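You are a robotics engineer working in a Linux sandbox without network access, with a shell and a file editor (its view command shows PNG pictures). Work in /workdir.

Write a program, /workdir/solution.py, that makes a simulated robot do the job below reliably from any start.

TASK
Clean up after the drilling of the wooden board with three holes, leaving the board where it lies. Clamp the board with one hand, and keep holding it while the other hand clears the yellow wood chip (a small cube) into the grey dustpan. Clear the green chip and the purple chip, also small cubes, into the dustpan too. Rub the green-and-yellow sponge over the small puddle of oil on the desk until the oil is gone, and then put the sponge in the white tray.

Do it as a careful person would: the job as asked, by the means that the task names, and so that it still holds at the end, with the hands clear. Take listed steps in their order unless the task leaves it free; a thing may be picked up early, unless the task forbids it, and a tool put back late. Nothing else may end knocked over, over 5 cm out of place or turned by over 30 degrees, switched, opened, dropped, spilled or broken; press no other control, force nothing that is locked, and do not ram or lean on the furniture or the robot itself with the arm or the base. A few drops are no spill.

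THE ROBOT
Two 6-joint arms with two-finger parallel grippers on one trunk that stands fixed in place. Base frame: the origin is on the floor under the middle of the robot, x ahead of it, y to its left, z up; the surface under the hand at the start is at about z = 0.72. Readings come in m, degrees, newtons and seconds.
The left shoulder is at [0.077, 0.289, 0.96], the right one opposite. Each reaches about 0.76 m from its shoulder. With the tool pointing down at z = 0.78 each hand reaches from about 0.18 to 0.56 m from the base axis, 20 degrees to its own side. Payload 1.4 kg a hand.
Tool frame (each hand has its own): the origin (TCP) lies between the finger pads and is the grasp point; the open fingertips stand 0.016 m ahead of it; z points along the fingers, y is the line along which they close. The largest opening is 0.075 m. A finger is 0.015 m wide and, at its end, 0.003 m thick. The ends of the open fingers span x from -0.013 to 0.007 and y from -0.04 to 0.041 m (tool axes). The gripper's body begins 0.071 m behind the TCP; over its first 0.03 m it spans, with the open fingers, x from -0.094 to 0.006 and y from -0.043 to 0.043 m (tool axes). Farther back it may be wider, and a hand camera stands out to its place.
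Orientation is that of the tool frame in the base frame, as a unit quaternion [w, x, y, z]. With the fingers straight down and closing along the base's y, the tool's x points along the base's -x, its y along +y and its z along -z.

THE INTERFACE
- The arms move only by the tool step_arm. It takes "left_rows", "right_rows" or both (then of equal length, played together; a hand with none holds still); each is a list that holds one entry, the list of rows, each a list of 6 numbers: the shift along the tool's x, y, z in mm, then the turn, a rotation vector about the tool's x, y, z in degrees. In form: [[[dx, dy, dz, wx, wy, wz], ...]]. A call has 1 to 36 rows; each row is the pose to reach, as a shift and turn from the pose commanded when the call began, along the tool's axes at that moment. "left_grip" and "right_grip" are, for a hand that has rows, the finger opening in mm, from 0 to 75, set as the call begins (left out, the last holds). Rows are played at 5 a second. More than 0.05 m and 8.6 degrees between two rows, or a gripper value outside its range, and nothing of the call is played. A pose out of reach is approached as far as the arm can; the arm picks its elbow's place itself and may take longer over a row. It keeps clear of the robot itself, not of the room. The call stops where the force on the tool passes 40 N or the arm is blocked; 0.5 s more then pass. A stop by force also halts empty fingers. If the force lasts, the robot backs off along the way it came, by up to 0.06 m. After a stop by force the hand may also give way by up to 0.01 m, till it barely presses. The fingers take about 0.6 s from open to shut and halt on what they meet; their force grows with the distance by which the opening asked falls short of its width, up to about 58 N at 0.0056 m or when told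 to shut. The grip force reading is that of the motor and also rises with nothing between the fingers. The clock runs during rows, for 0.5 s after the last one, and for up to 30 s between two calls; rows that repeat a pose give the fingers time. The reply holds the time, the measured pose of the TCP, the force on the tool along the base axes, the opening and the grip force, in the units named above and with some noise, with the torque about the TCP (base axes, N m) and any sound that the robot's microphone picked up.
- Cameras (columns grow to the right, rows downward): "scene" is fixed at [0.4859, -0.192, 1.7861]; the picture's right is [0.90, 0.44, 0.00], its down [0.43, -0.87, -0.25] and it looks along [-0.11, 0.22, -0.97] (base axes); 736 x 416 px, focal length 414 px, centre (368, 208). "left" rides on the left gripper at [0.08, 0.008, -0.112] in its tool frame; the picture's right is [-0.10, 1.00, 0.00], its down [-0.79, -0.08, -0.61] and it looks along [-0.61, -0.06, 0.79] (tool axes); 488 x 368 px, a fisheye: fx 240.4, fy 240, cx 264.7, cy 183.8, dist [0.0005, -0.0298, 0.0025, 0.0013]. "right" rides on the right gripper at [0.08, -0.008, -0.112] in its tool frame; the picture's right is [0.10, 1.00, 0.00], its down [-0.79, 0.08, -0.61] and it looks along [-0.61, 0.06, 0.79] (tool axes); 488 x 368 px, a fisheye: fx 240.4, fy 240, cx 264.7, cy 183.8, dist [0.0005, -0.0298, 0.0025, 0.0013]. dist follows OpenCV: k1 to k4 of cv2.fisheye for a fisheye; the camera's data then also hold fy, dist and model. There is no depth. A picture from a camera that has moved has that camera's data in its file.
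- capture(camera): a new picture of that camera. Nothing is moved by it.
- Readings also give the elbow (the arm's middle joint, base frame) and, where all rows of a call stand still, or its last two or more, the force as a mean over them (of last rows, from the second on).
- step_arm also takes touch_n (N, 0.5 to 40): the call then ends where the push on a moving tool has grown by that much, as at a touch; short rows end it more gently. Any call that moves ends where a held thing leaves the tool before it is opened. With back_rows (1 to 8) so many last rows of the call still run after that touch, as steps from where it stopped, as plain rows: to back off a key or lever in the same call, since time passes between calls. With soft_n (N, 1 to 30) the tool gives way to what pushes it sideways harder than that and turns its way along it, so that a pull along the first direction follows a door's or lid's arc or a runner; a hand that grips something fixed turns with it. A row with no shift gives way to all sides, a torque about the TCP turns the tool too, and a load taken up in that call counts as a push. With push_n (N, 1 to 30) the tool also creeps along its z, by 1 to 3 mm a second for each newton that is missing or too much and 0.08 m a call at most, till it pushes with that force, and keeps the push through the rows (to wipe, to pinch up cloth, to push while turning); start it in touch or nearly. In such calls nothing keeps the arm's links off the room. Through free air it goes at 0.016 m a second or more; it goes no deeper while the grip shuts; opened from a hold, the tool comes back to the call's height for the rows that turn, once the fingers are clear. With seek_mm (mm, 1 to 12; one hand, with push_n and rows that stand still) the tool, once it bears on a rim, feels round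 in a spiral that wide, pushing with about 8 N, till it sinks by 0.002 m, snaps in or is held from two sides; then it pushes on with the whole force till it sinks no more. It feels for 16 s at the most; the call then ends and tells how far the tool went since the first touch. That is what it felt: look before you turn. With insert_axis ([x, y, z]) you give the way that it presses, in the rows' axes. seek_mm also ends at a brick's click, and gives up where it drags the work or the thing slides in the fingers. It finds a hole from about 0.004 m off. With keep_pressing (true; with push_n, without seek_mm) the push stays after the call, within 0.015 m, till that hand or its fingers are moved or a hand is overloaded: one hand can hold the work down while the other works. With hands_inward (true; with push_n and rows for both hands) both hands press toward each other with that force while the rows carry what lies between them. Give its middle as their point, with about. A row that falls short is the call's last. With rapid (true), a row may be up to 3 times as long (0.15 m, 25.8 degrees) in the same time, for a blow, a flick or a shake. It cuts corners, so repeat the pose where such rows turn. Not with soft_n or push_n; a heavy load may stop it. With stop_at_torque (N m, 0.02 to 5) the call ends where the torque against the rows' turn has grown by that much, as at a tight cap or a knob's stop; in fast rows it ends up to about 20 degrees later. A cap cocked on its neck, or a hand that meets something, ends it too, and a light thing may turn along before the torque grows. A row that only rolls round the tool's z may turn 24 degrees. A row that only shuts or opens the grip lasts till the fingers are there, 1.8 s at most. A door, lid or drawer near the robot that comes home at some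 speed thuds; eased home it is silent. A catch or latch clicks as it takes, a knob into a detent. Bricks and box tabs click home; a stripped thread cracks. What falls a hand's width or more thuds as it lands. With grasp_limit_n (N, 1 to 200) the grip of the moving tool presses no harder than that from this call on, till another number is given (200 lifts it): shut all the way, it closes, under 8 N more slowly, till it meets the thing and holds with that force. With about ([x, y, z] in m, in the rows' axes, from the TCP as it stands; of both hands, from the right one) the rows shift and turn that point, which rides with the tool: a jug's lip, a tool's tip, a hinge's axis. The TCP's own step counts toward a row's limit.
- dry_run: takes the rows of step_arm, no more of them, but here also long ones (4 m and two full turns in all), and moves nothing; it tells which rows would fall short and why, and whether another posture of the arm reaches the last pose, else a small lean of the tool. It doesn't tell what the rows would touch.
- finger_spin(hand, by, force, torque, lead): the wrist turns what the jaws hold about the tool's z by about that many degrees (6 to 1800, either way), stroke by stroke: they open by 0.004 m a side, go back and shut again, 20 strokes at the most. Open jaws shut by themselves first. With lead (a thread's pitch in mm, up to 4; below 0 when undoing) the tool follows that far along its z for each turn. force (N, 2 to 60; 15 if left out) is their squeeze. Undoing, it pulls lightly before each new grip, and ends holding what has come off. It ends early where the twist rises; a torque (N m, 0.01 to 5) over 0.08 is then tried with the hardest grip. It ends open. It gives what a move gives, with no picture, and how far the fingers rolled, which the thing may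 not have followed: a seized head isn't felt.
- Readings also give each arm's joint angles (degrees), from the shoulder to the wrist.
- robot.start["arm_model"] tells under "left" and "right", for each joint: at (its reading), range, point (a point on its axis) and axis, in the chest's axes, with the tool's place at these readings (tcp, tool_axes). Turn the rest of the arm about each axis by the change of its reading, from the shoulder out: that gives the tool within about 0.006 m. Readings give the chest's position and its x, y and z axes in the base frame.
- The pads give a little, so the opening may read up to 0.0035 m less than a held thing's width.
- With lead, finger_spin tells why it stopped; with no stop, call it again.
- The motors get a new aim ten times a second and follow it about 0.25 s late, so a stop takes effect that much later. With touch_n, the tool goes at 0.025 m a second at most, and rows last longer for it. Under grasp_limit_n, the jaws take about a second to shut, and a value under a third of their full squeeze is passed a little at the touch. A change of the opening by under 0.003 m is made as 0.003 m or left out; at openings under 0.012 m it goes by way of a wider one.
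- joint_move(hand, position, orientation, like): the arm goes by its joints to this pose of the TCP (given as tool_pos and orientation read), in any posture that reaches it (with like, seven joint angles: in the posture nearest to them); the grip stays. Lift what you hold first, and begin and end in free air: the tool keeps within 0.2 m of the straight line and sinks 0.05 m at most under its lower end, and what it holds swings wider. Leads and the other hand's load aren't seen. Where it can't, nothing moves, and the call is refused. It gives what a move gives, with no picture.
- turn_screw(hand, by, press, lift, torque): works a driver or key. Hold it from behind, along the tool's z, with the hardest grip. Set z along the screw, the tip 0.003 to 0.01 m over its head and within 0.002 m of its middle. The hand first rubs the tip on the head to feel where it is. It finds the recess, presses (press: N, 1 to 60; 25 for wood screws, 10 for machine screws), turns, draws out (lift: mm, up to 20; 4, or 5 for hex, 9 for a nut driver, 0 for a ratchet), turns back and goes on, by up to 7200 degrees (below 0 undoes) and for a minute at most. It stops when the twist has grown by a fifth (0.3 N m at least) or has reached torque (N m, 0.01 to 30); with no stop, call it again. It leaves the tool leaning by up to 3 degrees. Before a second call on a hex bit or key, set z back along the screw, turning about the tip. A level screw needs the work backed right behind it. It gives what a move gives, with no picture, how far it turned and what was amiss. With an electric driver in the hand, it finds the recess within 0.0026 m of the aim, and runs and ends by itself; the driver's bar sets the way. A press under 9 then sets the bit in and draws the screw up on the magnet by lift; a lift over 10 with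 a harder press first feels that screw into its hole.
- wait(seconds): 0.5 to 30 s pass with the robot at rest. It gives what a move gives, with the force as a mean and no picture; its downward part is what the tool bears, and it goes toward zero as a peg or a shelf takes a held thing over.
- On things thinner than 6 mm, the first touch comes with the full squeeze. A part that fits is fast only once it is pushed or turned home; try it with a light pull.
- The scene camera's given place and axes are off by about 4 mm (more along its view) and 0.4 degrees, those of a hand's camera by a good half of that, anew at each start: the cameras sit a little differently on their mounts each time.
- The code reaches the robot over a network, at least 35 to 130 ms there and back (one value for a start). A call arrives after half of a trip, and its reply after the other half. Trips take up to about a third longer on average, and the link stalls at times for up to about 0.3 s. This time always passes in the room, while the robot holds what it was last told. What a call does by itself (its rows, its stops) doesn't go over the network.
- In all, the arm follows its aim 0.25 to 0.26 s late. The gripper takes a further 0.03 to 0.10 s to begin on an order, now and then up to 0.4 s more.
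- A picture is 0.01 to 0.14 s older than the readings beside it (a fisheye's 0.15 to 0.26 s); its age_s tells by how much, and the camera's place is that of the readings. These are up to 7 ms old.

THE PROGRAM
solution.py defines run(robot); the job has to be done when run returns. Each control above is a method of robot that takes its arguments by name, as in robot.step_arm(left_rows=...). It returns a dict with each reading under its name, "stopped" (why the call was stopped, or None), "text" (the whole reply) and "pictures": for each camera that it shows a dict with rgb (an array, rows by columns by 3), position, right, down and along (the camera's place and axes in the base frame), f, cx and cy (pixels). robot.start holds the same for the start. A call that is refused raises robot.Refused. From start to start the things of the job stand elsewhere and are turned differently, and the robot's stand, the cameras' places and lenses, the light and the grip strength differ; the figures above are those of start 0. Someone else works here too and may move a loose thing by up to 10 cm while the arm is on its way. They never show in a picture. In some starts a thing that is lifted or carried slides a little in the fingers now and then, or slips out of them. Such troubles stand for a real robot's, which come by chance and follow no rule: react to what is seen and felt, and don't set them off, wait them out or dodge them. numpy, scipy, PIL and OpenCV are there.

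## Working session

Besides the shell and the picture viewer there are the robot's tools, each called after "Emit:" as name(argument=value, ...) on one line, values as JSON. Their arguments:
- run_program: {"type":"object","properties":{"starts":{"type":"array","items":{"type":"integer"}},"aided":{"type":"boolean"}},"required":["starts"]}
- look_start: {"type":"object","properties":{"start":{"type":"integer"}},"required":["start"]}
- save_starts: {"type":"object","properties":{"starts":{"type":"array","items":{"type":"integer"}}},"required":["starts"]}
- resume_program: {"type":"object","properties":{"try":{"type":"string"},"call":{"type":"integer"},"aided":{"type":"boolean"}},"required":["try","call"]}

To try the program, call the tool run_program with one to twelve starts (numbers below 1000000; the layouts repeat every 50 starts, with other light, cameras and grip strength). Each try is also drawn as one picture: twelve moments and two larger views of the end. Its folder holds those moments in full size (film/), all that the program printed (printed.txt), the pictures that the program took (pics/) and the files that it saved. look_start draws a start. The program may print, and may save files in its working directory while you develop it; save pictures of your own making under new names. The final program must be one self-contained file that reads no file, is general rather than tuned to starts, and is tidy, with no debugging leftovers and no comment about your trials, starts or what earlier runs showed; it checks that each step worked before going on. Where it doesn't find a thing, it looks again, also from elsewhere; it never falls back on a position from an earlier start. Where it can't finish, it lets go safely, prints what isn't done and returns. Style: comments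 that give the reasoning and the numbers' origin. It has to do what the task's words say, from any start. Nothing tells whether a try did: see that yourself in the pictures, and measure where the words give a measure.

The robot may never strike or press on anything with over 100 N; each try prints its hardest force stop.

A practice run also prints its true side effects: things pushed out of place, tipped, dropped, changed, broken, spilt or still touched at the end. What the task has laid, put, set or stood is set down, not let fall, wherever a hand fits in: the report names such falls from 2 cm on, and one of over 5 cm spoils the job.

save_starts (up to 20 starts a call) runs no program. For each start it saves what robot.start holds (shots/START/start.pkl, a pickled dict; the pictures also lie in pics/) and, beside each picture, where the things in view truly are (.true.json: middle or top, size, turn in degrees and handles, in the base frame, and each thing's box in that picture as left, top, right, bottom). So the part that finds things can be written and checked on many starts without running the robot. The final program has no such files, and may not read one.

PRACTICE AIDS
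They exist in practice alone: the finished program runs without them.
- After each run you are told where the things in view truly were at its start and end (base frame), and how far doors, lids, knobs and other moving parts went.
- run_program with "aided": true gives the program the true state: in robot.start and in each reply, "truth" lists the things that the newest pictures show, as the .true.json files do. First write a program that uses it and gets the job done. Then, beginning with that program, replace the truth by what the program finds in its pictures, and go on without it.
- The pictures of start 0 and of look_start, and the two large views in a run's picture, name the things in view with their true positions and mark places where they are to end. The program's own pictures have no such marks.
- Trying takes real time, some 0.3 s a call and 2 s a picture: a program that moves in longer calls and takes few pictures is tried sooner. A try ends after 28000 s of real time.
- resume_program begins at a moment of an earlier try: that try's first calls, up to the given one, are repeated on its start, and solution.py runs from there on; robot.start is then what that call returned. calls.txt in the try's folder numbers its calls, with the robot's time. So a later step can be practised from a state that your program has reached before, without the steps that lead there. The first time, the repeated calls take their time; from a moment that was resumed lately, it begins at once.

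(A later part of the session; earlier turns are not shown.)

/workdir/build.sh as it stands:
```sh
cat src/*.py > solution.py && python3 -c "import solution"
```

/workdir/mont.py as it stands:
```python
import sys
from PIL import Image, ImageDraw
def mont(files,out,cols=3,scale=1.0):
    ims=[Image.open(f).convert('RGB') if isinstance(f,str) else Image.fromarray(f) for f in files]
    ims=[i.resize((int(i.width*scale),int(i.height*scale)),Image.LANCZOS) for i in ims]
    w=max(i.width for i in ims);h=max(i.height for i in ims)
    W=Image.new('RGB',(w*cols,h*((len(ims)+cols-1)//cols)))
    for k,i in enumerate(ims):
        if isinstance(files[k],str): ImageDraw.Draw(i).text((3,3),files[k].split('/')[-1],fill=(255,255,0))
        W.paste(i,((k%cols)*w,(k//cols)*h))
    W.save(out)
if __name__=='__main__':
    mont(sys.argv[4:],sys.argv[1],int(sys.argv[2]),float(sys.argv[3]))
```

Emit:
run_program(starts=[800,801,802,803,804,805,806,807,808,809,810,811])

```text
start 800: the program ran to its end; ended at 244 s after 123 calls; force stops 0; side effects: none; picture: runs/049_start800/film.png
truly, at the start (base frame, m): fitting board middle [0.551, -0.111, 0.733], turned 114.0 degrees; yellow block middle [0.615, -0.082, 0.761], turned 159.0 degrees; dustpan top [0.487, 0.274, 0.725], turned -8.0 degrees; green block middle [0.287, 0.014, 0.735], turned 118.0 degrees; purple block middle [0.643, 0.032, 0.735], turned 80.0 degrees; sponge middle [0.528, -0.28, 0.736]; tray top [0.348, -0.279, 0.724], turned 75.0 degrees; sorting tray middle [0.348, -0.279, 0.736], turned 75.0 degrees; dustpan middle [0.45, 0.279, 0.752], turned -8.0 degrees
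truly, at the end (base frame, m): fitting board middle [0.55, -0.112, 0.733], turned 114.0 degrees; yellow block middle [0.486, 0.274, 0.739], turned 149.0 degrees; dustpan top [0.488, 0.273, 0.725], turned -8.0 degrees; green block middle [0.491, 0.332, 0.739], turned 120.0 degrees; purple block middle [0.478, 0.203, 0.739], turned 149.0 degrees; sponge middle [0.347, -0.279, 0.74]; tray top [0.348, -0.279, 0.724], turned 75.0 degrees; USB cable middle [0.311, 0.66, 0.722]; sorting tray middle [0.348, -0.279, 0.736], turned 75.0 degrees; USB cable connector middle [0.316, 0.67, 0.723], turned 0.0 degrees; USB cable connector middle [0.257, 0.718, 0.723], turned 180.0 degrees; dustpan middle [0.45, 0.279, 0.752], turned -8.0 degrees; ream of paper middle [0.62, 0.57, 0.746], turned 170.0 degrees
truly, parts that move: top black filing cabinet drawer slides from 0 (shut) to 415 (open) mm: 0 at the start, 0 to 0 on the way, 0 at the end
The job is done.

start 801: the program ran to its end; ended at 233 s after 123 calls; force stops 0; side effects: none; picture: runs/049_start801/film.png
truly, at the start (base frame, m): fitting board middle [0.48, 0.01, 0.733], turned 180.0 degrees; yellow block middle [0.48, 0.08, 0.761], turned -135.0 degrees; dustpan top [0.525, 0.286, 0.725], turned -164.0 degrees; green block middle [0.387, 0.086, 0.735], turned 26.0 degrees; purple block middle [0.548, 0.071, 0.735], turned -125.0 degrees; sponge middle [0.593, -0.066, 0.736]; tray top [0.309, -0.205, 0.724], turned -94.0 degrees; sorting tray middle [0.309, -0.205, 0.736], turned -94.0 degrees; dustpan middle [0.562, 0.297, 0.752], turned -164.0 degrees
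truly, at the end (base frame, m): fitting board middle [0.481, 0.01, 0.733], turned -180.0 degrees; yellow block middle [0.53, 0.285, 0.739], turned 105.0 degrees; dustpan top [0.523, 0.286, 0.725], turned -163.0 degrees; green block middle [0.507, 0.354, 0.739], turned -90.0 degrees; purple block middle [0.542, 0.229, 0.739], turned -165.0 degrees; sponge middle [0.31, -0.203, 0.74]; tray top [0.309, -0.205, 0.724], turned -94.0 degrees; USB cable middle [0.311, 0.71, 0.722]; sorting tray middle [0.309, -0.205, 0.736], turned -94.0 degrees; USB cable connector middle [0.316, 0.72, 0.723], turned 0.0 degrees; dustpan middle [0.559, 0.297, 0.752], turned -163.0 degrees; ream of paper middle [0.62, 0.62, 0.746], turned 170.0 degrees
The job is done.

start 802: the program ran to its end; ended at 364 s after 174 calls; force stops 0; side effects: none; picture: runs/049_start802/film.png
truly, at the start (base frame, m): fitting board middle [0.499, -0.118, 0.733], turned -28.0 degrees; yellow block middle [0.466, -0.18, 0.761], turned 17.0 degrees; dustpan top [0.611, 0.159, 0.725], turned 0.0 degrees; green block middle [0.303, -0.041, 0.735], turned -114.0 degrees; purple block middle [0.606, -0.088, 0.735], turned 68.0 degrees; sponge middle [0.57, -0.378, 0.736]; tray top [0.334, -0.315, 0.724], turned 91.0 degrees; sorting tray middle [0.334, -0.315, 0.736], turned 91.0 degrees; dustpan middle [0.573, 0.158, 0.752], turned 0.0 degrees
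truly, at the end (base frame, m): fitting board middle [0.499, -0.117, 0.733], turned -28.0 degrees; yellow block middle [0.614, 0.156, 0.739], turned 60.0 degrees; dustpan top [0.612, 0.159, 0.725], turned 0.0 degrees; green block middle [0.615, 0.228, 0.739], turned 14.0 degrees; purple block middle [0.604, 0.075, 0.739], turned 134.0 degrees; sponge middle [0.335, -0.307, 0.74]; tray top [0.334, -0.315, 0.724], turned 91.0 degrees; USB cable middle [0.311, 0.61, 0.722]; sorting tray middle [0.334, -0.315, 0.736], turned 91.0 degrees; USB cable connector middle [0.316, 0.62, 0.723], turned 0.0 degrees; ream of paper middle [0.62, 0.52, 0.746], turned 170.0 degrees
truly, parts that move: top black filing cabinet drawer slides from 0 (shut) to 415 (open) mm: 0 at the start, 0 to 0 on the way, 0 at the end; pedestal top drawer slides from 0 (shut) to 400 (open) mm: 0 at the start, 0 to 0 on the way, 0 at the end
Setback: as the left hand sees the yellow, it can't get there this way
The job is done.

start 803: the program ran to its end; ended at 292 s after 150 calls; force stops 0; side effects: none; picture: runs/049_start803/film.png
truly, at the start (base frame, m): fitting board middle [0.487, -0.059, 0.733], turned 16.0 degrees; yellow block middle [0.506, -0.127, 0.761], turned 61.0 degrees; dustpan top [0.526, 0.278, 0.725], turned 9.0 degrees; green block middle [0.275, 0.072, 0.735], turned 88.0 degrees; purple block middle [0.636, -0.042, 0.735], turned 93.0 degrees; sponge middle [0.5, -0.302, 0.736]; tray top [0.323, -0.269, 0.724], turned -149.0 degrees; sorting tray middle [0.323, -0.269, 0.736], turned -149.0 degrees; dustpan middle [0.489, 0.272, 0.752], turned 9.0 degrees
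truly, at the end (base frame, m): fitting board middle [0.487, -0.059, 0.733], turned 15.0 degrees; yellow block middle [0.528, 0.285, 0.739], turned 90.0 degrees; dustpan top [0.526, 0.278, 0.725], turned 9.0 degrees; green block middle [0.515, 0.24, 0.739], turned 90.0 degrees; purple block middle [0.516, 0.345, 0.739], turned -149.0 degrees; sponge middle [0.322, -0.264, 0.74]; tray top [0.323, -0.269, 0.724], turned -149.0 degrees; USB cable middle [0.311, 0.66, 0.722]; sorting tray middle [0.323, -0.269, 0.736], turned -149.0 degrees; dustpan middle [0.489, 0.272, 0.752], turned 9.0 degrees; ream of paper middle [0.62, 0.57, 0.746], turned 170.0 degrees
truly, parts that move: top black filing cabinet drawer slides from 0 (shut) to 415 (open) mm: 0 at the start, 0 to 0 on the way, 0 at the end
The job is done.

start 804: the program ran to its end; ended at 240 s after 125 calls; force stops 0; side effects: none; picture: runs/049_start804/film.png
truly, at the start (base frame, m): fitting board middle [0.481, 0.057, 0.733], turned -81.0 degrees; yellow block middle [0.412, 0.046, 0.761], turned -36.0 degrees; dustpan top [0.548, 0.325, 0.725], turned 179.0 degrees; green block middle [0.269, 0.084, 0.735], turned -35.0 degrees; purple block middle [0.647, 0.106, 0.735], turned -110.0 degrees; sponge middle [0.542, -0.134, 0.736]; tray top [0.283, -0.216, 0.724], turned 84.0 degrees; sorting tray middle [0.283, -0.216, 0.736], turned 84.0 degrees; dustpan middle [0.586, 0.324, 0.752], turned 179.0 degrees; eraser middle [0.7, 0.0, 0.726], turned 180.0 degrees
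truly, at the end (base frame, m): fitting board middle [0.48, 0.056, 0.733], turned -81.0 degrees; yellow block middle [0.545, 0.324, 0.739], turned 13.0 degrees; dustpan top [0.548, 0.325, 0.725], turned 179.0 degrees; green block middle [0.548, 0.268, 0.739], turned 0.0 degrees; purple block middle [0.551, 0.386, 0.739], turned -1.0 degrees; sponge middle [0.285, -0.209, 0.74]; tray top [0.283, -0.216, 0.724], turned 84.0 degrees; USB cable middle [0.261, 0.71, 0.722]; sorting tray middle [0.283, -0.216, 0.736], turned 84.0 degrees; USB cable connector middle [0.266, 0.72, 0.723], turned 0.0 degrees; dustpan middle [0.586, 0.324, 0.752], turned 179.0 degrees; ream of paper middle [0.57, 0.62, 0.746], turned 170.0 degrees
truly, parts that move: pedestal top drawer slides from 0 (shut) to 400 (open) mm: 0 at the start, 0 to 0 on the way, 0 at the end
The job is done.

start 805: the program ran to its end; ended at 252 s after 135 calls; force stops 0; side effects: none; picture: runs/049_start805/film.png
truly, at the start (base frame, m): fitting board middle [0.48, -0.04, 0.733], turned 180.0 degrees; yellow block middle [0.48, 0.03, 0.761], turned -135.0 degrees; dustpan top [0.462, 0.221, 0.725], turned -3.0 degrees; green block middle [0.328, 0.015, 0.735], turned 45.0 degrees; purple block middle [0.581, -0.089, 0.735], turned 159.0 degrees; sponge middle [0.534, -0.305, 0.736]; tray top [0.354, -0.264, 0.724], turned -115.0 degrees; sorting tray middle [0.354, -0.264, 0.736], turned -115.0 degrees; dustpan middle [0.424, 0.223, 0.752], turned -3.0 degrees
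truly, at the end (base frame, m): fitting board middle [0.479, -0.04, 0.733], turned -180.0 degrees; yellow block middle [0.461, 0.221, 0.739], turned -104.0 degrees; dustpan top [0.462, 0.221, 0.725], turned -3.0 degrees; green block middle [0.457, 0.283, 0.739], turned 30.0 degrees; purple block middle [0.461, 0.163, 0.739], turned 76.0 degrees; sponge middle [0.358, -0.269, 0.74]; tray top [0.354, -0.264, 0.724], turned -115.0 degrees; USB cable middle [0.311, 0.66, 0.722]; USB cable connector middle [0.316, 0.67, 0.723], turned 0.0 degrees; sorting tray middle [0.354, -0.264, 0.736], turned -115.0 degrees; dustpan middle [0.424, 0.223, 0.752], turned -3.0 degrees; ream of paper middle [0.62, 0.57, 0.746], turned 170.0 degrees
truly, parts that move: top black filing cabinet drawer slides from 0 (shut) to 415 (open) mm: 0 at the start, 0 to 0 on the way, 0 at the end
The job is done.

start 806: the program ran to its end; ended at 296 s after 136 calls; force stops 0; side effects: none; picture: runs/049_start806/film.png
truly, at the start (base frame, m): fitting board middle [0.484, -0.173, 0.733], turned -17.0 degrees; yellow block middle [0.463, -0.24, 0.761], turned 28.0 degrees; dustpan top [0.515, 0.22, 0.725], turned -175.0 degrees; green block middle [0.45, 0.034, 0.735], turned 125.0 degrees; purple block middle [0.556, 0.041, 0.735], turned 91.0 degrees; sponge middle [0.487, -0.327, 0.736]; tray top [0.332, -0.264, 0.724], turned 77.0 degrees; sorting tray middle [0.332, -0.264, 0.736], turned 77.0 degrees; dustpan middle [0.553, 0.224, 0.752], turned -175.0 degrees
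truly, at the end (base frame, m): fitting board middle [0.483, -0.175, 0.733], turned -17.0 degrees; yellow block middle [0.515, 0.233, 0.739], turned -1.0 degrees; dustpan top [0.515, 0.22, 0.725], turned -175.0 degrees; green block middle [0.52, 0.189, 0.739], turned 0.0 degrees; purple block middle [0.517, 0.277, 0.739], turned 179.0 degrees; sponge middle [0.338, -0.263, 0.74]; tray top [0.332, -0.264, 0.724], turned 77.0 degrees; sorting tray middle [0.332, -0.264, 0.736], turned 77.0 degrees; USB cable middle [0.311, 0.66, 0.722]; USB cable connector middle [0.316, 0.67, 0.723], turned 0.0 degrees; dustpan middle [0.552, 0.223, 0.752], turned -175.0 degrees; ream of paper middle [0.62, 0.57, 0.746], turned 170.0 degrees
truly, parts that move: top black filing cabinet drawer slides from 0 (shut) to 415 (open) mm: 0 at the start, 0 to 0 on the way, 0 at the end
Setback: the yellow has been moved
The job is done.

start 807: the program ran to its end; ended at 243 s after 130 calls; force stops 0; side effects: none; picture: runs/049_start807/film.png
truly, at the start (base frame, m): fitting board middle [0.539, -0.066, 0.733], turned -83.0 degrees; yellow block middle [0.47, -0.075, 0.761], turned -38.0 degrees; dustpan top [0.584, 0.24, 0.725], turned 6.0 degrees; green block middle [0.328, 0.049, 0.735], turned 131.0 degrees; purple block middle [0.58, 0.057, 0.735], turned 134.0 degrees; sponge middle [0.576, -0.23, 0.736]; tray top [0.342, -0.24, 0.724], turned -25.0 degrees; sorting tray middle [0.342, -0.24, 0.736], turned -25.0 degrees; dustpan middle [0.547, 0.236, 0.752], turned 6.0 degrees
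truly, at the end (base frame, m): fitting board middle [0.537, -0.071, 0.733], turned -81.0 degrees; yellow block middle [0.582, 0.249, 0.739], turned -32.0 degrees; dustpan top [0.59, 0.245, 0.725], turned 5.0 degrees; green block middle [0.574, 0.31, 0.739], turned 136.0 degrees; purple block middle [0.592, 0.177, 0.739], turned 135.0 degrees; sponge middle [0.35, -0.242, 0.74]; tray top [0.342, -0.24, 0.724], turned -25.0 degrees; USB cable middle [0.311, 0.66, 0.722]; USB cable connector middle [0.316, 0.67, 0.723], turned 0.0 degrees; sorting tray middle [0.342, -0.24, 0.736], turned -25.0 degrees; USB cable connector middle [0.257, 0.718, 0.723], turned 180.0 degrees; ream of paper middle [0.62, 0.57, 0.746], turned 170.0 degrees
The job is done.

start 808: the program ran to its end; ended at 247 s after 127 calls; force stops 0; side effects: none; picture: runs/049_start808/film.png
truly, at the start (base frame, m): fitting board middle [0.512, -0.035, 0.733], turned -134.0 degrees; yellow block middle [0.462, 0.014, 0.761], turned -89.0 degrees; dustpan top [0.441, 0.297, 0.725], turned -168.0 degrees; green block middle [0.274, 0.07, 0.735], turned 120.0 degrees; purple block middle [0.631, 0.11, 0.735], turned 31.0 degrees; sponge middle [0.418, -0.277, 0.736]; tray top [0.276, -0.191, 0.724], turned 0.0 degrees; sorting tray middle [0.276, -0.191, 0.736], turned 0.0 degrees; dustpan middle [0.478, 0.305, 0.752], turned -168.0 degrees
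truly, at the end (base frame, m): fitting board middle [0.511, -0.035, 0.733], turned -134.0 degrees; yellow block middle [0.438, 0.292, 0.739], turned 46.0 degrees; dustpan top [0.441, 0.297, 0.725], turned -168.0 degrees; green block middle [0.459, 0.228, 0.739], turned -105.0 degrees; purple block middle [0.425, 0.368, 0.739], turned -75.0 degrees; sponge middle [0.28, -0.194, 0.74]; tray top [0.276, -0.191, 0.724], turned 0.0 degrees; dustpan middle [0.478, 0.305, 0.752], turned -168.0 degrees; USB cable middle [0.261, 0.71, 0.722]; sorting tray middle [0.276, -0.191, 0.736], turned 0.0 degrees; ream of paper middle [0.57, 0.62, 0.746], turned 170.0 degrees
truly, parts that move: top black filing cabinet drawer slides from 0 (shut) to 415 (open) mm: 0 at the start, 0 to 0 on the way, 0 at the end; pedestal top drawer slides from 0 (shut) to 400 (open) mm: 0 at the start, 0 to 0 on the way, 0 at the end
The job is done.

start 809: the program ran to its end; ended at 246 s after 122 calls; force stops 0; side effects: none; picture: runs/049_start809/film.png
truly, at the start (base frame, m): fitting board middle [0.471, -0.027, 0.733], turned -175.0 degrees; yellow block middle [0.464, 0.042, 0.761], turned -130.0 degrees; dustpan top [0.444, 0.229, 0.725], turned -175.0 degrees; green block middle [0.359, 0.028, 0.735], turned -122.0 degrees; purple block middle [0.608, -0.009, 0.735], turned 25.0 degrees; sponge middle [0.558, -0.206, 0.736]; tray top [0.282, -0.241, 0.724], turned 41.0 degrees; sorting tray middle [0.282, -0.241, 0.736], turned 41.0 degrees; dustpan middle [0.482, 0.232, 0.752], turned -175.0 degrees
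truly, at the end (base frame, m): fitting board middle [0.472, -0.027, 0.733], turned -174.0 degrees; yellow block middle [0.445, 0.228, 0.739], turned -90.0 degrees; dustpan top [0.447, 0.229, 0.725], turned -175.0 degrees; green block middle [0.457, 0.167, 0.739], turned -105.0 degrees; purple block middle [0.44, 0.29, 0.739], turned 164.0 degrees; sponge middle [0.279, -0.244, 0.74]; tray top [0.282, -0.241, 0.724], turned 41.0 degrees; USB cable middle [0.261, 0.66, 0.722]; USB cable connector middle [0.266, 0.67, 0.723], turned 0.0 degrees; sorting tray middle [0.282, -0.241, 0.736], turned 41.0 degrees; dustpan middle [0.485, 0.232, 0.752], turned -175.0 degrees; ream of paper middle [0.57, 0.57, 0.746], turned 170.0 degrees
The job is done.

start 810: the program ran to its end; ended at 268 s after 140 calls; force stops 0; side effects: none; picture: runs/049_start810/film.png
truly, at the start (base frame, m): fitting board middle [0.459, -0.069, 0.733], turned 178.0 degrees; yellow block middle [0.462, 0.001, 0.761], turned -137.0 degrees; dustpan top [0.515, 0.19, 0.725], turned -90.0 degrees; green block middle [0.292, -0.003, 0.735], turned -161.0 degrees; purple block middle [0.6, -0.083, 0.735], turned 0.0 degrees; sponge middle [0.521, -0.256, 0.736]; tray top [0.382, -0.307, 0.724], turned -95.0 degrees; sorting tray middle [0.382, -0.307, 0.736], turned -95.0 degrees; dustpan middle [0.515, 0.228, 0.752], turned -90.0 degrees
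truly, at the end (base frame, m): fitting board middle [0.46, -0.069, 0.733], turned 178.0 degrees; yellow block middle [0.519, 0.191, 0.739], turned -15.0 degrees; dustpan top [0.518, 0.189, 0.725], turned -90.0 degrees; green block middle [0.585, 0.188, 0.739], turned -75.0 degrees; purple block middle [0.448, 0.189, 0.739], turned 75.0 degrees; sponge middle [0.384, -0.309, 0.74]; tray top [0.382, -0.307, 0.724], turned -95.0 degrees; sorting tray middle [0.382, -0.307, 0.736], turned -95.0 degrees; USB cable middle [0.311, 0.66, 0.722]; USB cable connector middle [0.316, 0.67, 0.723], turned 0.0 degrees; USB cable connector middle [0.257, 0.718, 0.723], turned 180.0 degrees; ream of paper middle [0.62, 0.57, 0.746], turned 170.0 degrees; dustpan middle [0.518, 0.227, 0.752], turned -90.0 degrees
The job is done.

start 811: the program ran to its end; ended at 239 s after 120 calls; force stops 0; side effects: none; picture: runs/049_start811/film.png
truly, at the start (base frame, m): fitting board middle [0.53, -0.09, 0.733], turned 180.0 degrees; yellow block middle [0.53, -0.02, 0.761], turned -135.0 degrees; dustpan top [0.537, 0.156, 0.725], turned 179.0 degrees; green block middle [0.325, -0.022, 0.735], turned -118.0 degrees; purple block middle [0.61, -0.036, 0.735], turned 155.0 degrees; sponge middle [0.521, -0.275, 0.736]; tray top [0.387, -0.338, 0.724], turned -102.0 degrees; sorting tray middle [0.387, -0.338, 0.736], turned -102.0 degrees; dustpan middle [0.575, 0.155, 0.752], turned 179.0 degrees
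truly, at the end (base frame, m): fitting board middle [0.531, -0.09, 0.733], turned -180.0 degrees; yellow block middle [0.533, 0.156, 0.739], turned -89.0 degrees; dustpan top [0.537, 0.156, 0.725], turned 179.0 degrees; green block middle [0.539, 0.226, 0.739], turned -166.0 degrees; purple block middle [0.513, 0.092, 0.739], turned 103.0 degrees; sponge middle [0.387, -0.338, 0.74]; tray top [0.387, -0.338, 0.724], turned -102.0 degrees; sorting tray middle [0.387, -0.338, 0.736], turned -102.0 degrees; USB cable middle [0.361, 0.61, 0.722]; USB cable connector middle [0.366, 0.619, 0.723], turned 0.0 degrees; USB cable connector middle [0.307, 0.668, 0.723], turned 180.0 degrees
The job is done.
```

Emit:
run_program(starts=[812,813,814,815,816,817,818,819,820,821,822,823])

```text
start 812: the program ran to its end; ended at 302 s after 155 calls; force stops 0; side effects: none; picture: runs/050_start812/film.png
truly, at the start (base frame, m): fitting board middle [0.53, -0.043, 0.733], turned 36.0 degrees; yellow block middle [0.571, -0.1, 0.761], turned 81.0 degrees; dustpan top [0.497, 0.214, 0.725], turned 4.0 degrees; green block middle [0.346, -0.001, 0.735], turned -101.0 degrees; purple block middle [0.659, -0.031, 0.735], turned 13.0 degrees; sponge middle [0.534, -0.309, 0.736]; tray top [0.365, -0.254, 0.724], turned -89.0 degrees; sorting tray middle [0.365, -0.254, 0.736], turned -89.0 degrees; dustpan middle [0.459, 0.211, 0.752], turned 4.0 degrees
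truly, at the end (base frame, m): fitting board middle [0.531, -0.044, 0.733], turned 36.0 degrees; yellow block middle [0.5, 0.225, 0.739], turned 92.0 degrees; dustpan top [0.497, 0.214, 0.725], turned 4.0 degrees; green block middle [0.498, 0.171, 0.739], turned 76.0 degrees; purple block middle [0.493, 0.287, 0.739], turned 1.0 degrees; sponge middle [0.364, -0.252, 0.74]; tray top [0.365, -0.254, 0.724], turned -89.0 degrees; USB cable middle [0.311, 0.66, 0.722]; USB cable connector middle [0.316, 0.67, 0.723], turned 0.0 degrees; sorting tray middle [0.365, -0.254, 0.736], turned -89.0 degrees; dustpan middle [0.459, 0.211, 0.752], turned 4.0 degrees; ream of paper middle [0.62, 0.57, 0.746], turned 170.0 degrees
truly, parts that move: top black filing cabinet drawer slides from 0 (shut) to 415 (open) mm: 0 at the start, 0 to 0 on the way, 0 at the end
The job is done.

start 813: the program ran to its end; ended at 280 s after 143 calls; force stops 0; side effects: none; picture: runs/050_start813/film.png
truly, at the start (base frame, m): fitting board middle [0.522, 0.0, 0.733], turned 114.0 degrees; yellow block middle [0.586, 0.029, 0.761], turned 159.0 degrees; dustpan top [0.445, 0.226, 0.725], turned 3.0 degrees; green block middle [0.316, -0.046, 0.735], turned 68.0 degrees; purple block middle [0.718, -0.019, 0.735], turned 40.0 degrees; sponge middle [0.582, -0.203, 0.736]; tray top [0.391, -0.331, 0.724], turned -159.0 degrees; sorting tray middle [0.391, -0.331, 0.736], turned -159.0 degrees; dustpan middle [0.407, 0.224, 0.752], turned 3.0 degrees; eraser middle [0.75, -0.1, 0.726], turned 180.0 degrees
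truly, at the end (base frame, m): fitting board middle [0.525, 0.0, 0.733], turned 114.0 degrees; yellow block middle [0.448, 0.226, 0.739], turned -149.0 degrees; dustpan top [0.445, 0.226, 0.725], turned 3.0 degrees; green block middle [0.441, 0.288, 0.739], turned -120.0 degrees; purple block middle [0.454, 0.151, 0.739], turned 75.0 degrees; sponge middle [0.398, -0.327, 0.74]; tray top [0.392, -0.331, 0.724], turned -159.0 degrees; USB cable middle [0.311, 0.61, 0.722]; USB cable connector middle [0.316, 0.62, 0.723], turned 0.0 degrees; sorting tray middle [0.392, -0.331, 0.736], turned -159.0 degrees; USB cable connector middle [0.257, 0.668, 0.723], turned 180.0 degrees; dustpan middle [0.407, 0.224, 0.752], turned 3.0 degrees; ream of paper middle [0.62, 0.52, 0.746], turned 170.0 degrees
truly, parts that move: top black filing cabinet drawer slides from 0 (shut) to 415 (open) mm: 0 at the start, 0 to 0 on the way, 0 at the end
The job is done.

start 814: the program ran to its end; ended at 232 s after 118 calls; force stops 0; side effects: none; picture: runs/050_start814/film.png
truly, at the start (base frame, m): fitting board middle [0.47, -0.039, 0.733], turned 177.0 degrees; yellow block middle [0.474, 0.031, 0.761], turned -138.0 degrees; dustpan top [0.443, 0.247, 0.725], turned -166.0 degrees; green block middle [0.295, 0.02, 0.735], turned 83.0 degrees; purple block middle [0.603, 0.027, 0.735], turned 3.0 degrees; sponge middle [0.618, -0.273, 0.736]; tray top [0.332, -0.258, 0.724], turned 42.0 degrees; sorting tray middle [0.332, -0.258, 0.736], turned 42.0 degrees; dustpan middle [0.48, 0.256, 0.752], turned -166.0 degrees
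truly, at the end (base frame, m): fitting board middle [0.465, -0.04, 0.733], turned 177.0 degrees; yellow block middle [0.442, 0.244, 0.739], turned -90.0 degrees; dustpan top [0.444, 0.247, 0.725], turned -166.0 degrees; green block middle [0.461, 0.187, 0.739], turned 135.0 degrees; purple block middle [0.432, 0.303, 0.739], turned 90.0 degrees; sponge middle [0.337, -0.257, 0.74]; tray top [0.334, -0.257, 0.724], turned 42.0 degrees; USB cable middle [0.311, 0.66, 0.722]; sorting tray middle [0.334, -0.257, 0.736], turned 42.0 degrees; dustpan middle [0.48, 0.256, 0.752], turned -166.0 degrees; ream of paper middle [0.62, 0.57, 0.746], turned 170.0 degrees
truly, parts that move: top black filing cabinet drawer slides from 0 (shut) to 415 (open) mm: 0 at the start, 0 to 0 on the way, 0 at the end; pedestal top drawer slides from 0 (shut) to 400 (open) mm: 0 at the start, 0 to 0 on the way, 0 at the end
The job is done.

start 815: the program ran to its end; ended at 237 s after 122 calls; force stops 0; side effects: none; picture: runs/050_start815/film.png
truly, at the start (base frame, m): fitting board middle [0.449, -0.043, 0.733], turned -176.0 degrees; yellow block middle [0.444, 0.027, 0.761], turned -131.0 degrees; dustpan top [0.379, 0.223, 0.725], turned 175.0 degrees; green block middle [0.332, 0.031, 0.735], turned 94.0 degrees; purple block middle [0.553, -0.016, 0.735], turned 8.0 degrees; sponge middle [0.513, -0.224, 0.736]; tray top [0.311, -0.234, 0.724], turned 86.0 degrees; sorting tray middle [0.311, -0.234, 0.736], turned 86.0 degrees; dustpan middle [0.417, 0.22, 0.752], turned 175.0 degrees; eraser middle [0.7, -0.05, 0.726], turned 180.0 degrees
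truly, at the end (base frame, m): fitting board middle [0.446, -0.043, 0.733], turned -177.0 degrees; yellow block middle [0.377, 0.224, 0.739], turned -105.0 degrees; dustpan top [0.379, 0.223, 0.725], turned 175.0 degrees; green block middle [0.383, 0.284, 0.739], turned -91.0 degrees; purple block middle [0.38, 0.165, 0.739], turned -75.0 degrees; sponge middle [0.312, -0.222, 0.74]; tray top [0.311, -0.234, 0.724], turned 86.0 degrees; USB cable middle [0.261, 0.66, 0.722]; USB cable connector middle [0.266, 0.67, 0.723], turned 0.0 degrees; sorting tray middle [0.311, -0.234, 0.736], turned 86.0 degrees; dustpan middle [0.417, 0.22, 0.752], turned 175.0 degrees; ream of paper middle [0.57, 0.57, 0.746], turned 170.0 degrees
The job is done.

start 816: the program ran to its end; ended at 279 s after 145 calls; force stops 0; side effects: none; picture: runs/050_start816/film.png
truly, at the start (base frame, m): fitting board middle [0.48, 0.01, 0.733], turned 180.0 degrees; yellow block middle [0.48, 0.08, 0.761], turned -135.0 degrees; dustpan top [0.48, 0.25, 0.725], turned 0.0 degrees; green block middle [0.396, 0.049, 0.735], turned -146.0 degrees; purple block middle [0.639, -0.033, 0.735], turned 95.0 degrees; sponge middle [0.487, -0.18, 0.736]; tray top [0.333, -0.181, 0.724], turned -23.0 degrees; sorting tray middle [0.333, -0.181, 0.736], turned -23.0 degrees; dustpan middle [0.442, 0.25, 0.752], turned 0.0 degrees
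truly, at the end (base frame, m): fitting board middle [0.481, 0.01, 0.733], turned 180.0 degrees; yellow block middle [0.487, 0.249, 0.739], turned 134.0 degrees; dustpan top [0.49, 0.249, 0.725], turned 0.0 degrees; green block middle [0.496, 0.168, 0.739], turned -102.0 degrees; purple block middle [0.491, 0.31, 0.739], turned -16.0 degrees; sponge middle [0.329, -0.177, 0.74]; tray top [0.333, -0.181, 0.724], turned -23.0 degrees; USB cable middle [0.311, 0.71, 0.722]; sorting tray middle [0.333, -0.181, 0.736], turned -23.0 degrees; dustpan middle [0.452, 0.249, 0.752], turned 0.0 degrees; ream of paper middle [0.62, 0.62, 0.746], turned 170.0 degrees
truly, parts that move: top black filing cabinet drawer slides from 0 (shut) to 415 (open) mm: 0 at the start, 0 to 0 on the way, 0 at the end
The job is done.

start 817: the program ran to its end; ended at 227 s after 119 calls; force stops 0; side effects: none; picture: runs/050_start817/film.png
truly, at the start (base frame, m): fitting board middle [0.417, -0.044, 0.733], turned -180.0 degrees; yellow block middle [0.417, 0.026, 0.761], turned -135.0 degrees; dustpan top [0.473, 0.326, 0.725], turned 95.0 degrees; green block middle [0.228, 0.031, 0.735], turned 6.0 degrees; purple block middle [0.582, -0.016, 0.735], turned -71.0 degrees; sponge middle [0.526, -0.14, 0.736]; tray top [0.291, -0.239, 0.724], turned 80.0 degrees; sorting tray middle [0.291, -0.239, 0.736], turned 80.0 degrees; dustpan middle [0.476, 0.288, 0.752], turned 95.0 degrees; eraser middle [0.7, 0.0, 0.726], turned 180.0 degrees
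truly, at the end (base frame, m): fitting board middle [0.419, -0.044, 0.733], turned -180.0 degrees; yellow block middle [0.475, 0.32, 0.739], turned -75.0 degrees; dustpan top [0.472, 0.322, 0.725], turned 95.0 degrees; green block middle [0.415, 0.314, 0.739], turned 91.0 degrees; purple block middle [0.537, 0.328, 0.739], turned -16.0 degrees; sponge middle [0.299, -0.227, 0.74]; tray top [0.291, -0.239, 0.724], turned 80.0 degrees; sorting tray middle [0.291, -0.239, 0.736], turned 80.0 degrees; dustpan middle [0.476, 0.284, 0.752], turned 95.0 degrees; ream of paper middle [0.57, 0.62, 0.746], turned 170.0 degrees
truly, parts that move: top black filing cabinet drawer slides from 0 (shut) to 415 (open) mm: 0 at the start, 0 to 0 on the way, 0 at the end; pedestal top drawer slides from 0 (shut) to 400 (open) mm: 0 at the start, 0 to 0 on the way, 0 at the end
The job is done.

start 818: the program ran to its end; ended at 242 s after 133 calls; force stops 0; side effects: none; picture: runs/050_start818/film.png
truly, at the start (base frame, m): fitting board middle [0.539, -0.042, 0.733], turned -80.0 degrees; yellow block middle [0.47, -0.055, 0.761], turned -35.0 degrees; dustpan top [0.444, 0.281, 0.725], turned 4.0 degrees; green block middle [0.451, 0.071, 0.735], turned -122.0 degrees; purple block middle [0.679, 0.173, 0.735], turned 82.0 degrees; sponge middle [0.573, -0.185, 0.736]; tray top [0.332, -0.19, 0.724], turned -26.0 degrees; sorting tray middle [0.332, -0.19, 0.736], turned -26.0 degrees; dustpan middle [0.406, 0.279, 0.752], turned 4.0 degrees
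truly, at the end (base frame, m): fitting board middle [0.538, -0.047, 0.733], turned -79.0 degrees; yellow block middle [0.443, 0.287, 0.739], turned -90.0 degrees; dustpan top [0.444, 0.281, 0.725], turned 4.0 degrees; green block middle [0.442, 0.239, 0.739], turned -15.0 degrees; purple block middle [0.44, 0.353, 0.739], turned 30.0 degrees; sponge middle [0.334, -0.196, 0.74]; tray top [0.332, -0.19, 0.724], turned -26.0 degrees; dustpan middle [0.406, 0.279, 0.752], turned 4.0 degrees; USB cable middle [0.311, 0.71, 0.722]; USB cable connector middle [0.316, 0.72, 0.723], turned 0.0 degrees; sorting tray middle [0.332, -0.19, 0.736], turned -26.0 degrees; ream of paper middle [0.62, 0.62, 0.746], turned 170.0 degrees
truly, parts that move: top black filing cabinet drawer slides from 0 (shut) to 415 (open) mm: 0 at the start, 0 to 0 on the way, 0 at the end
The job is done.

start 819: the program ran to its end; ended at 316 s after 167 calls; force stops 1, the hardest at 40 N; side effects: none; picture: runs/050_start819/film.png
truly, at the start (base frame, m): fitting board middle [0.559, -0.026, 0.733], turned -174.0 degrees; yellow block middle [0.552, 0.043, 0.761], turned -129.0 degrees; dustpan top [0.677, 0.269, 0.725], turned 167.0 degrees; green block middle [0.372, 0.037, 0.735], turned 16.0 degrees; purple block middle [0.645, -0.058, 0.735], turned 130.0 degrees; sponge middle [0.528, -0.198, 0.736]; tray top [0.391, -0.274, 0.724], turned 93.0 degrees; sorting tray middle [0.391, -0.274, 0.736], turned 93.0 degrees
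truly, at the end (base frame, m): fitting board middle [0.559, -0.025, 0.733], turned -174.0 degrees; yellow block middle [0.668, 0.25, 0.739], turned -90.0 degrees; dustpan top [0.677, 0.269, 0.725], turned 167.0 degrees; green block middle [0.679, 0.314, 0.739], turned -14.0 degrees; purple block middle [0.628, 0.212, 0.739], turned 180.0 degrees; sponge middle [0.407, -0.273, 0.74]; tray top [0.391, -0.274, 0.724], turned 93.0 degrees; sorting tray middle [0.391, -0.274, 0.736], turned 93.0 degrees
truly, parts that move: pedestal top drawer slides from 0 (shut) to 400 (open) mm: 0 at the start, 0 to 0 on the way, 0 at the end
Setback: the left hand has missed the purple
The job is done.

start 820: the program ran to its end; ended at 294 s after 147 calls; force stops 0; side effects: none; picture: runs/050_start820/film.png
truly, at the start (base frame, m): fitting board middle [0.502, -0.045, 0.733], turned -55.0 degrees; yellow block middle [0.445, -0.085, 0.761], turned -10.0 degrees; dustpan top [0.448, 0.221, 0.725], turned -9.0 degrees; green block middle [0.22, -0.003, 0.735], turned 80.0 degrees; purple block middle [0.652, 0.013, 0.735], turned -176.0 degrees; sponge middle [0.437, -0.269, 0.736]; tray top [0.285, -0.275, 0.724], turned 130.0 degrees; sorting tray middle [0.285, -0.275, 0.736], turned 130.0 degrees; dustpan middle [0.411, 0.227, 0.752], turned -9.0 degrees
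truly, at the end (base frame, m): fitting board middle [0.5, -0.042, 0.733], turned -56.0 degrees; yellow block middle [0.445, 0.218, 0.739], turned 33.0 degrees; dustpan top [0.449, 0.221, 0.725], turned -9.0 degrees; green block middle [0.452, 0.285, 0.739], turned -1.0 degrees; purple block middle [0.448, 0.164, 0.739], turned 76.0 degrees; sponge middle [0.282, -0.274, 0.74]; tray top [0.285, -0.275, 0.724], turned 130.0 degrees; sorting tray middle [0.285, -0.275, 0.736], turned 130.0 degrees; dustpan middle [0.411, 0.227, 0.752], turned -9.0 degrees; ream of paper middle [0.57, 0.57, 0.746], turned 170.0 degrees
truly, parts that move: top black filing cabinet drawer slides from 0 (shut) to 415 (open) mm: 0 at the start, 0 to 0 on the way, 0 at the end
Setback: the hand on the board is in the way
The job is done.

start 821: the program ran to its end; ended at 229 s after 119 calls; force stops 0; side effects: none; picture: runs/050_start821/film.png
truly, at the start (base frame, m): fitting board middle [0.48, -0.04, 0.733], turned 180.0 degrees; yellow block middle [0.48, 0.03, 0.761], turned -135.0 degrees; dustpan top [0.534, 0.237, 0.725], turned 5.0 degrees; green block middle [0.407, 0.023, 0.735], turned -177.0 degrees; purple block middle [0.591, 0.009, 0.735], turned -83.0 degrees; sponge middle [0.619, -0.164, 0.736]; tray top [0.393, -0.234, 0.724], turned 175.0 degrees; sorting tray middle [0.393, -0.234, 0.736], turned 175.0 degrees; dustpan middle [0.496, 0.234, 0.752], turned 5.0 degrees
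truly, at the end (base frame, m): fitting board middle [0.481, -0.04, 0.733], turned -180.0 degrees; yellow block middle [0.534, 0.242, 0.739], turned -119.0 degrees; dustpan top [0.534, 0.238, 0.725], turned 5.0 degrees; green block middle [0.534, 0.173, 0.739], turned -121.0 degrees; purple block middle [0.526, 0.3, 0.739], turned -3.0 degrees; sponge middle [0.405, -0.232, 0.74]; tray top [0.394, -0.234, 0.724], turned 175.0 degrees; USB cable middle [0.311, 0.66, 0.722]; USB cable connector middle [0.316, 0.67, 0.723], turned 0.0 degrees; sorting tray middle [0.394, -0.234, 0.736], turned 175.0 degrees; ream of paper middle [0.62, 0.57, 0.746], turned 170.0 degrees; dustpan middle [0.496, 0.235, 0.752], turned 5.0 degrees
The job is done.

start 822: the program ran to its end; ended at 331 s after 166 calls; force stops 0; side effects: none; picture: runs/050_start822/film.png
truly, at the start (base frame, m): fitting board middle [0.613, -0.123, 0.733], turned 103.0 degrees; yellow block middle [0.681, -0.108, 0.761], turned 148.0 degrees; dustpan top [0.596, 0.278, 0.725], turned -178.0 degrees; green block middle [0.452, -0.005, 0.735], turned -50.0 degrees; purple block middle [0.681, 0.11, 0.735], turned -56.0 degrees; sponge middle [0.668, -0.294, 0.736]; tray top [0.385, -0.29, 0.724], turned 54.0 degrees; sorting tray middle [0.385, -0.29, 0.736], turned 54.0 degrees; dustpan middle [0.634, 0.279, 0.752], turned -178.0 degrees
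truly, at the end (base frame, m): fitting board middle [0.616, -0.123, 0.733], turned 103.0 degrees; yellow block middle [0.6, 0.277, 0.739], turned 167.0 degrees; dustpan top [0.599, 0.278, 0.725], turned -178.0 degrees; green block middle [0.58, 0.231, 0.739], turned 45.0 degrees; purple block middle [0.623, 0.338, 0.738], turned 59.0 degrees; sponge middle [0.385, -0.293, 0.74]; tray top [0.386, -0.289, 0.724], turned 54.0 degrees; USB cable middle [0.361, 0.66, 0.722]; sorting tray middle [0.386, -0.289, 0.736], turned 54.0 degrees; USB cable connector middle [0.366, 0.669, 0.723], turned 0.0 degrees; USB cable connector middle [0.307, 0.718, 0.723], turned 180.0 degrees
truly, parts that move: top black filing cabinet drawer slides from 0 (shut) to 415 (open) mm: 0 at the start, 0 to 0 on the way, 0 at the end; pedestal top drawer slides from 0 (shut) to 400 (open) mm: 0 at the start, 0 to 0 on the way, 0 at the end
Setback: as the left hand sees the yellow, it can't get there this way
The job is done.

start 823: the program ran to its end; ended at 1293 s after 700 calls; force stops 0; side effects: none; picture: runs/050_start823/film.png
truly, at the start (base frame, m): fitting board middle [0.505, -0.07, 0.733], turned 89.0 degrees; yellow block middle [0.575, -0.072, 0.761], turned 134.0 degrees; dustpan top [0.381, 0.282, 0.725], turned 179.0 degrees; green block middle [0.297, 0.095, 0.735], turned 179.0 degrees; purple block middle [0.564, 0.054, 0.735], turned -9.0 degrees; sponge middle [0.452, -0.317, 0.736]; tray top [0.301, -0.288, 0.724], turned 100.0 degrees; dustpan middle [0.419, 0.282, 0.752], turned 179.0 degrees; sorting tray middle [0.301, -0.288, 0.736], turned 100.0 degrees; eraser middle [0.7, -0.05, 0.726], turned 180.0 degrees
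truly, at the end (base frame, m): fitting board middle [0.506, -0.071, 0.733], turned 89.0 degrees; yellow block middle [0.384, 0.29, 0.739], turned 104.0 degrees; dustpan top [0.381, 0.282, 0.725], turned 179.0 degrees; green block middle [0.393, 0.24, 0.739], turned -12.0 degrees; purple block middle [0.378, 0.344, 0.739], turned 74.0 degrees; sponge middle [0.444, -0.311, 0.753]; tray top [0.301, -0.288, 0.724], turned 100.0 degrees; sorting tray middle [0.301, -0.288, 0.736], turned 100.0 degrees; USB cable middle [0.261, 0.66, 0.722]; USB cable connector middle [0.266, 0.67, 0.723], turned 0.0 degrees; dustpan middle [0.419, 0.282, 0.752], turned 179.0 degrees; USB cable connector middle [0.207, 0.718, 0.723], turned 180.0 degrees; ream of paper middle [0.57, 0.57, 0.746], turned 170.0 degrees
truly, parts that move: top black filing cabinet drawer slides from 0 (shut) to 415 (open) mm: 0 at the start, 0 to 0 on the way, 0 at the end
Setback: the right hand has lost the sponge
Setback: the right hand has missed the sponge
Setback: the right hand doesn't see the sponge
Setback: the right hand doesn't see the sponge
Setback: the right hand doesn't see the sponge
Setback: the right hand doesn't see the sponge
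Setback: the left hand doesn't see the sponge
Not done: the oil isn't wiped up; the sponge isn't in the tray.
```

```bash
cd /workdir && R=runs/050_start823; sed -n 80,135p $R/calls.txt | cut -c1-170; ls $R/pics | grep png | sed -n 20,40p | tr '\n' ' '
```

```text
80 147.8 s capture
81 149.4 s step_arm
82 150.8 s step_arm
83 150.8 s capture
84 151.9 s step_arm
85 152.8 s step_arm
86 154.6 s step_arm
87 155.6 s step_arm
88 156.6 s wait
89 158.9 s step_arm
90 160.7 s step_arm
91 161.8 s wait
92 165.1 s step_arm
93 165.2 s capture
94 168.9 s step_arm
95 169.0 s capture
96 170.6 s step_arm
97 172.0 s step_arm
98 172.1 s capture
99 173.1 s step_arm
100 174.1 s step_arm
101 175.8 s step_arm
102 176.8 s step_arm
103 177.8 s step_arm
104 178.8 s wait
105 180.6 s step_arm
106 181.6 s wait
107 182.6 s step_arm
108 184.4 s step_arm
109 187.7 s step_arm
110 187.8 s capture
111 188.2 s capture
112 192.9 s step_arm
113 193.0 s capture
114 195.6 s step_arm
115 195.7 s capture
116 197.9 s step_arm
117 198.0 s capture
118 200.6 s step_arm
119 200.6 s capture
120 205.7 s step_arm
121 210.2 s step_arm
122 210.3 s capture
123 212.9 s step_arm
124 213.0 s capture
125 215.6 s step_arm
126 220.2 s step_arm
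127 220.2 s capture
128 221.4 s wait
129 225.0 s step_arm
130 225.0 s capture
131 225.4 s capture
132 230.1 s step_arm
133 230.1 s capture
134 232.8 s step_arm
135 232.8 s capture
095_left.png 097_scene.png 099_right.png 102_right.png 114_scene.png 116_right.png 119_right.png 133_scene.png 134_scene.png 136_left.png 138_left.png 140_left.png 143_left.png 146_right.png 149_right.png 152_right.png 156_scene.png 157_scene.png 159_left.png 161_left.png 163_left.png 
```

```bash
cd /workdir && B=runs/050_start823/pics; python - <<'E'
import cv2
B='runs/050_start823/pics/'
for n in ('097','114','133'):
    im=cv2.imread(B+n+'_scene.png'); cv2.imwrite(f'v/c{n}.png',cv2.resize(im[130:314,170:414],(488,368),interpolation=cv2.INTER_CUBIC))
E
python mont.py v/a.png 4 0.8 v/c097.png $B/099_right.png $B/102_right.png v/c114.png $B/116_right.png $B/119_right.png v/c133.png $B/149_right.png
```

```text
(no output)
```

View /workdir/v/a.png

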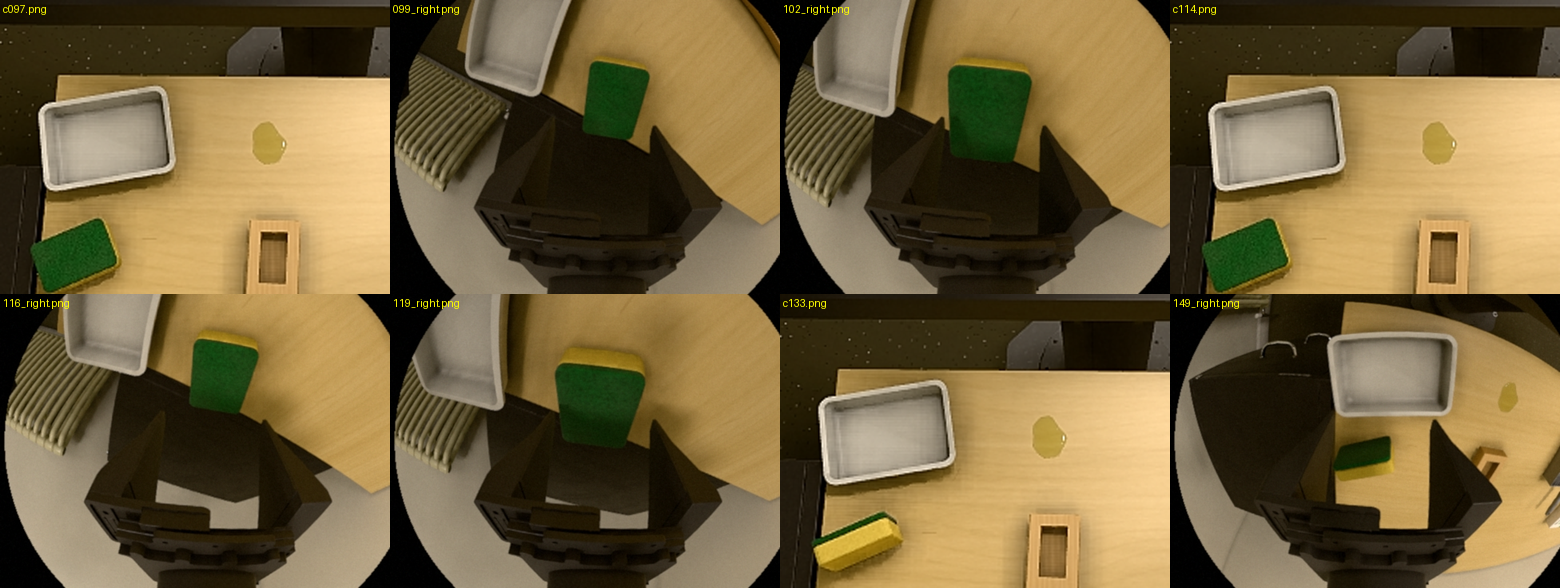

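```bash
cd /workdir && sh build.sh && cat >> solution.py <<'E'


TRIES = 3
E
```

```text
(no output)
```

Emit:
run_program(starts=[823])

```text
start 823: the program ran to its end; ended at 240 s after 121 calls; force stops 0; side effects: none; picture: runs/051_start823/film.png
truly, at the start (base frame, m): fitting board middle [0.505, -0.07, 0.733], turned 89.0 degrees; yellow block middle [0.575, -0.072, 0.761], turned 134.0 degrees; dustpan top [0.381, 0.282, 0.725], turned 179.0 degrees; green block middle [0.297, 0.095, 0.735], turned 179.0 degrees; purple block middle [0.564, 0.054, 0.735], turned -9.0 degrees; sponge middle [0.452, -0.317, 0.736]; tray top [0.301, -0.288, 0.724], turned 100.0 degrees; dustpan middle [0.419, 0.282, 0.752], turned 179.0 degrees; sorting tray middle [0.301, -0.288, 0.736], turned 100.0 degrees; eraser middle [0.7, -0.05, 0.726], turned 180.0 degrees
truly, at the end (base frame, m): fitting board middle [0.505, -0.07, 0.733], turned 89.0 degrees; yellow block middle [0.379, 0.28, 0.739], turned -120.0 degrees; dustpan top [0.381, 0.282, 0.725], turned 179.0 degrees; green block middle [0.38, 0.226, 0.739], turned -179.0 degrees; purple block middle [0.385, 0.352, 0.739], turned -75.0 degrees; sponge middle [0.303, -0.283, 0.74]; tray top [0.301, -0.288, 0.724], turned 100.0 degrees; sorting tray middle [0.301, -0.288, 0.736], turned 100.0 degrees; USB cable middle [0.261, 0.66, 0.722]; dustpan middle [0.419, 0.282, 0.752], turned 179.0 degrees; ream of paper middle [0.57, 0.57, 0.746], turned 170.0 degrees
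truly, parts that move: top black filing cabinet drawer slides from 0 (shut) to 415 (open) mm: 0 at the start, 0 to 0 on the way, 0 at the end
The job is done.
```

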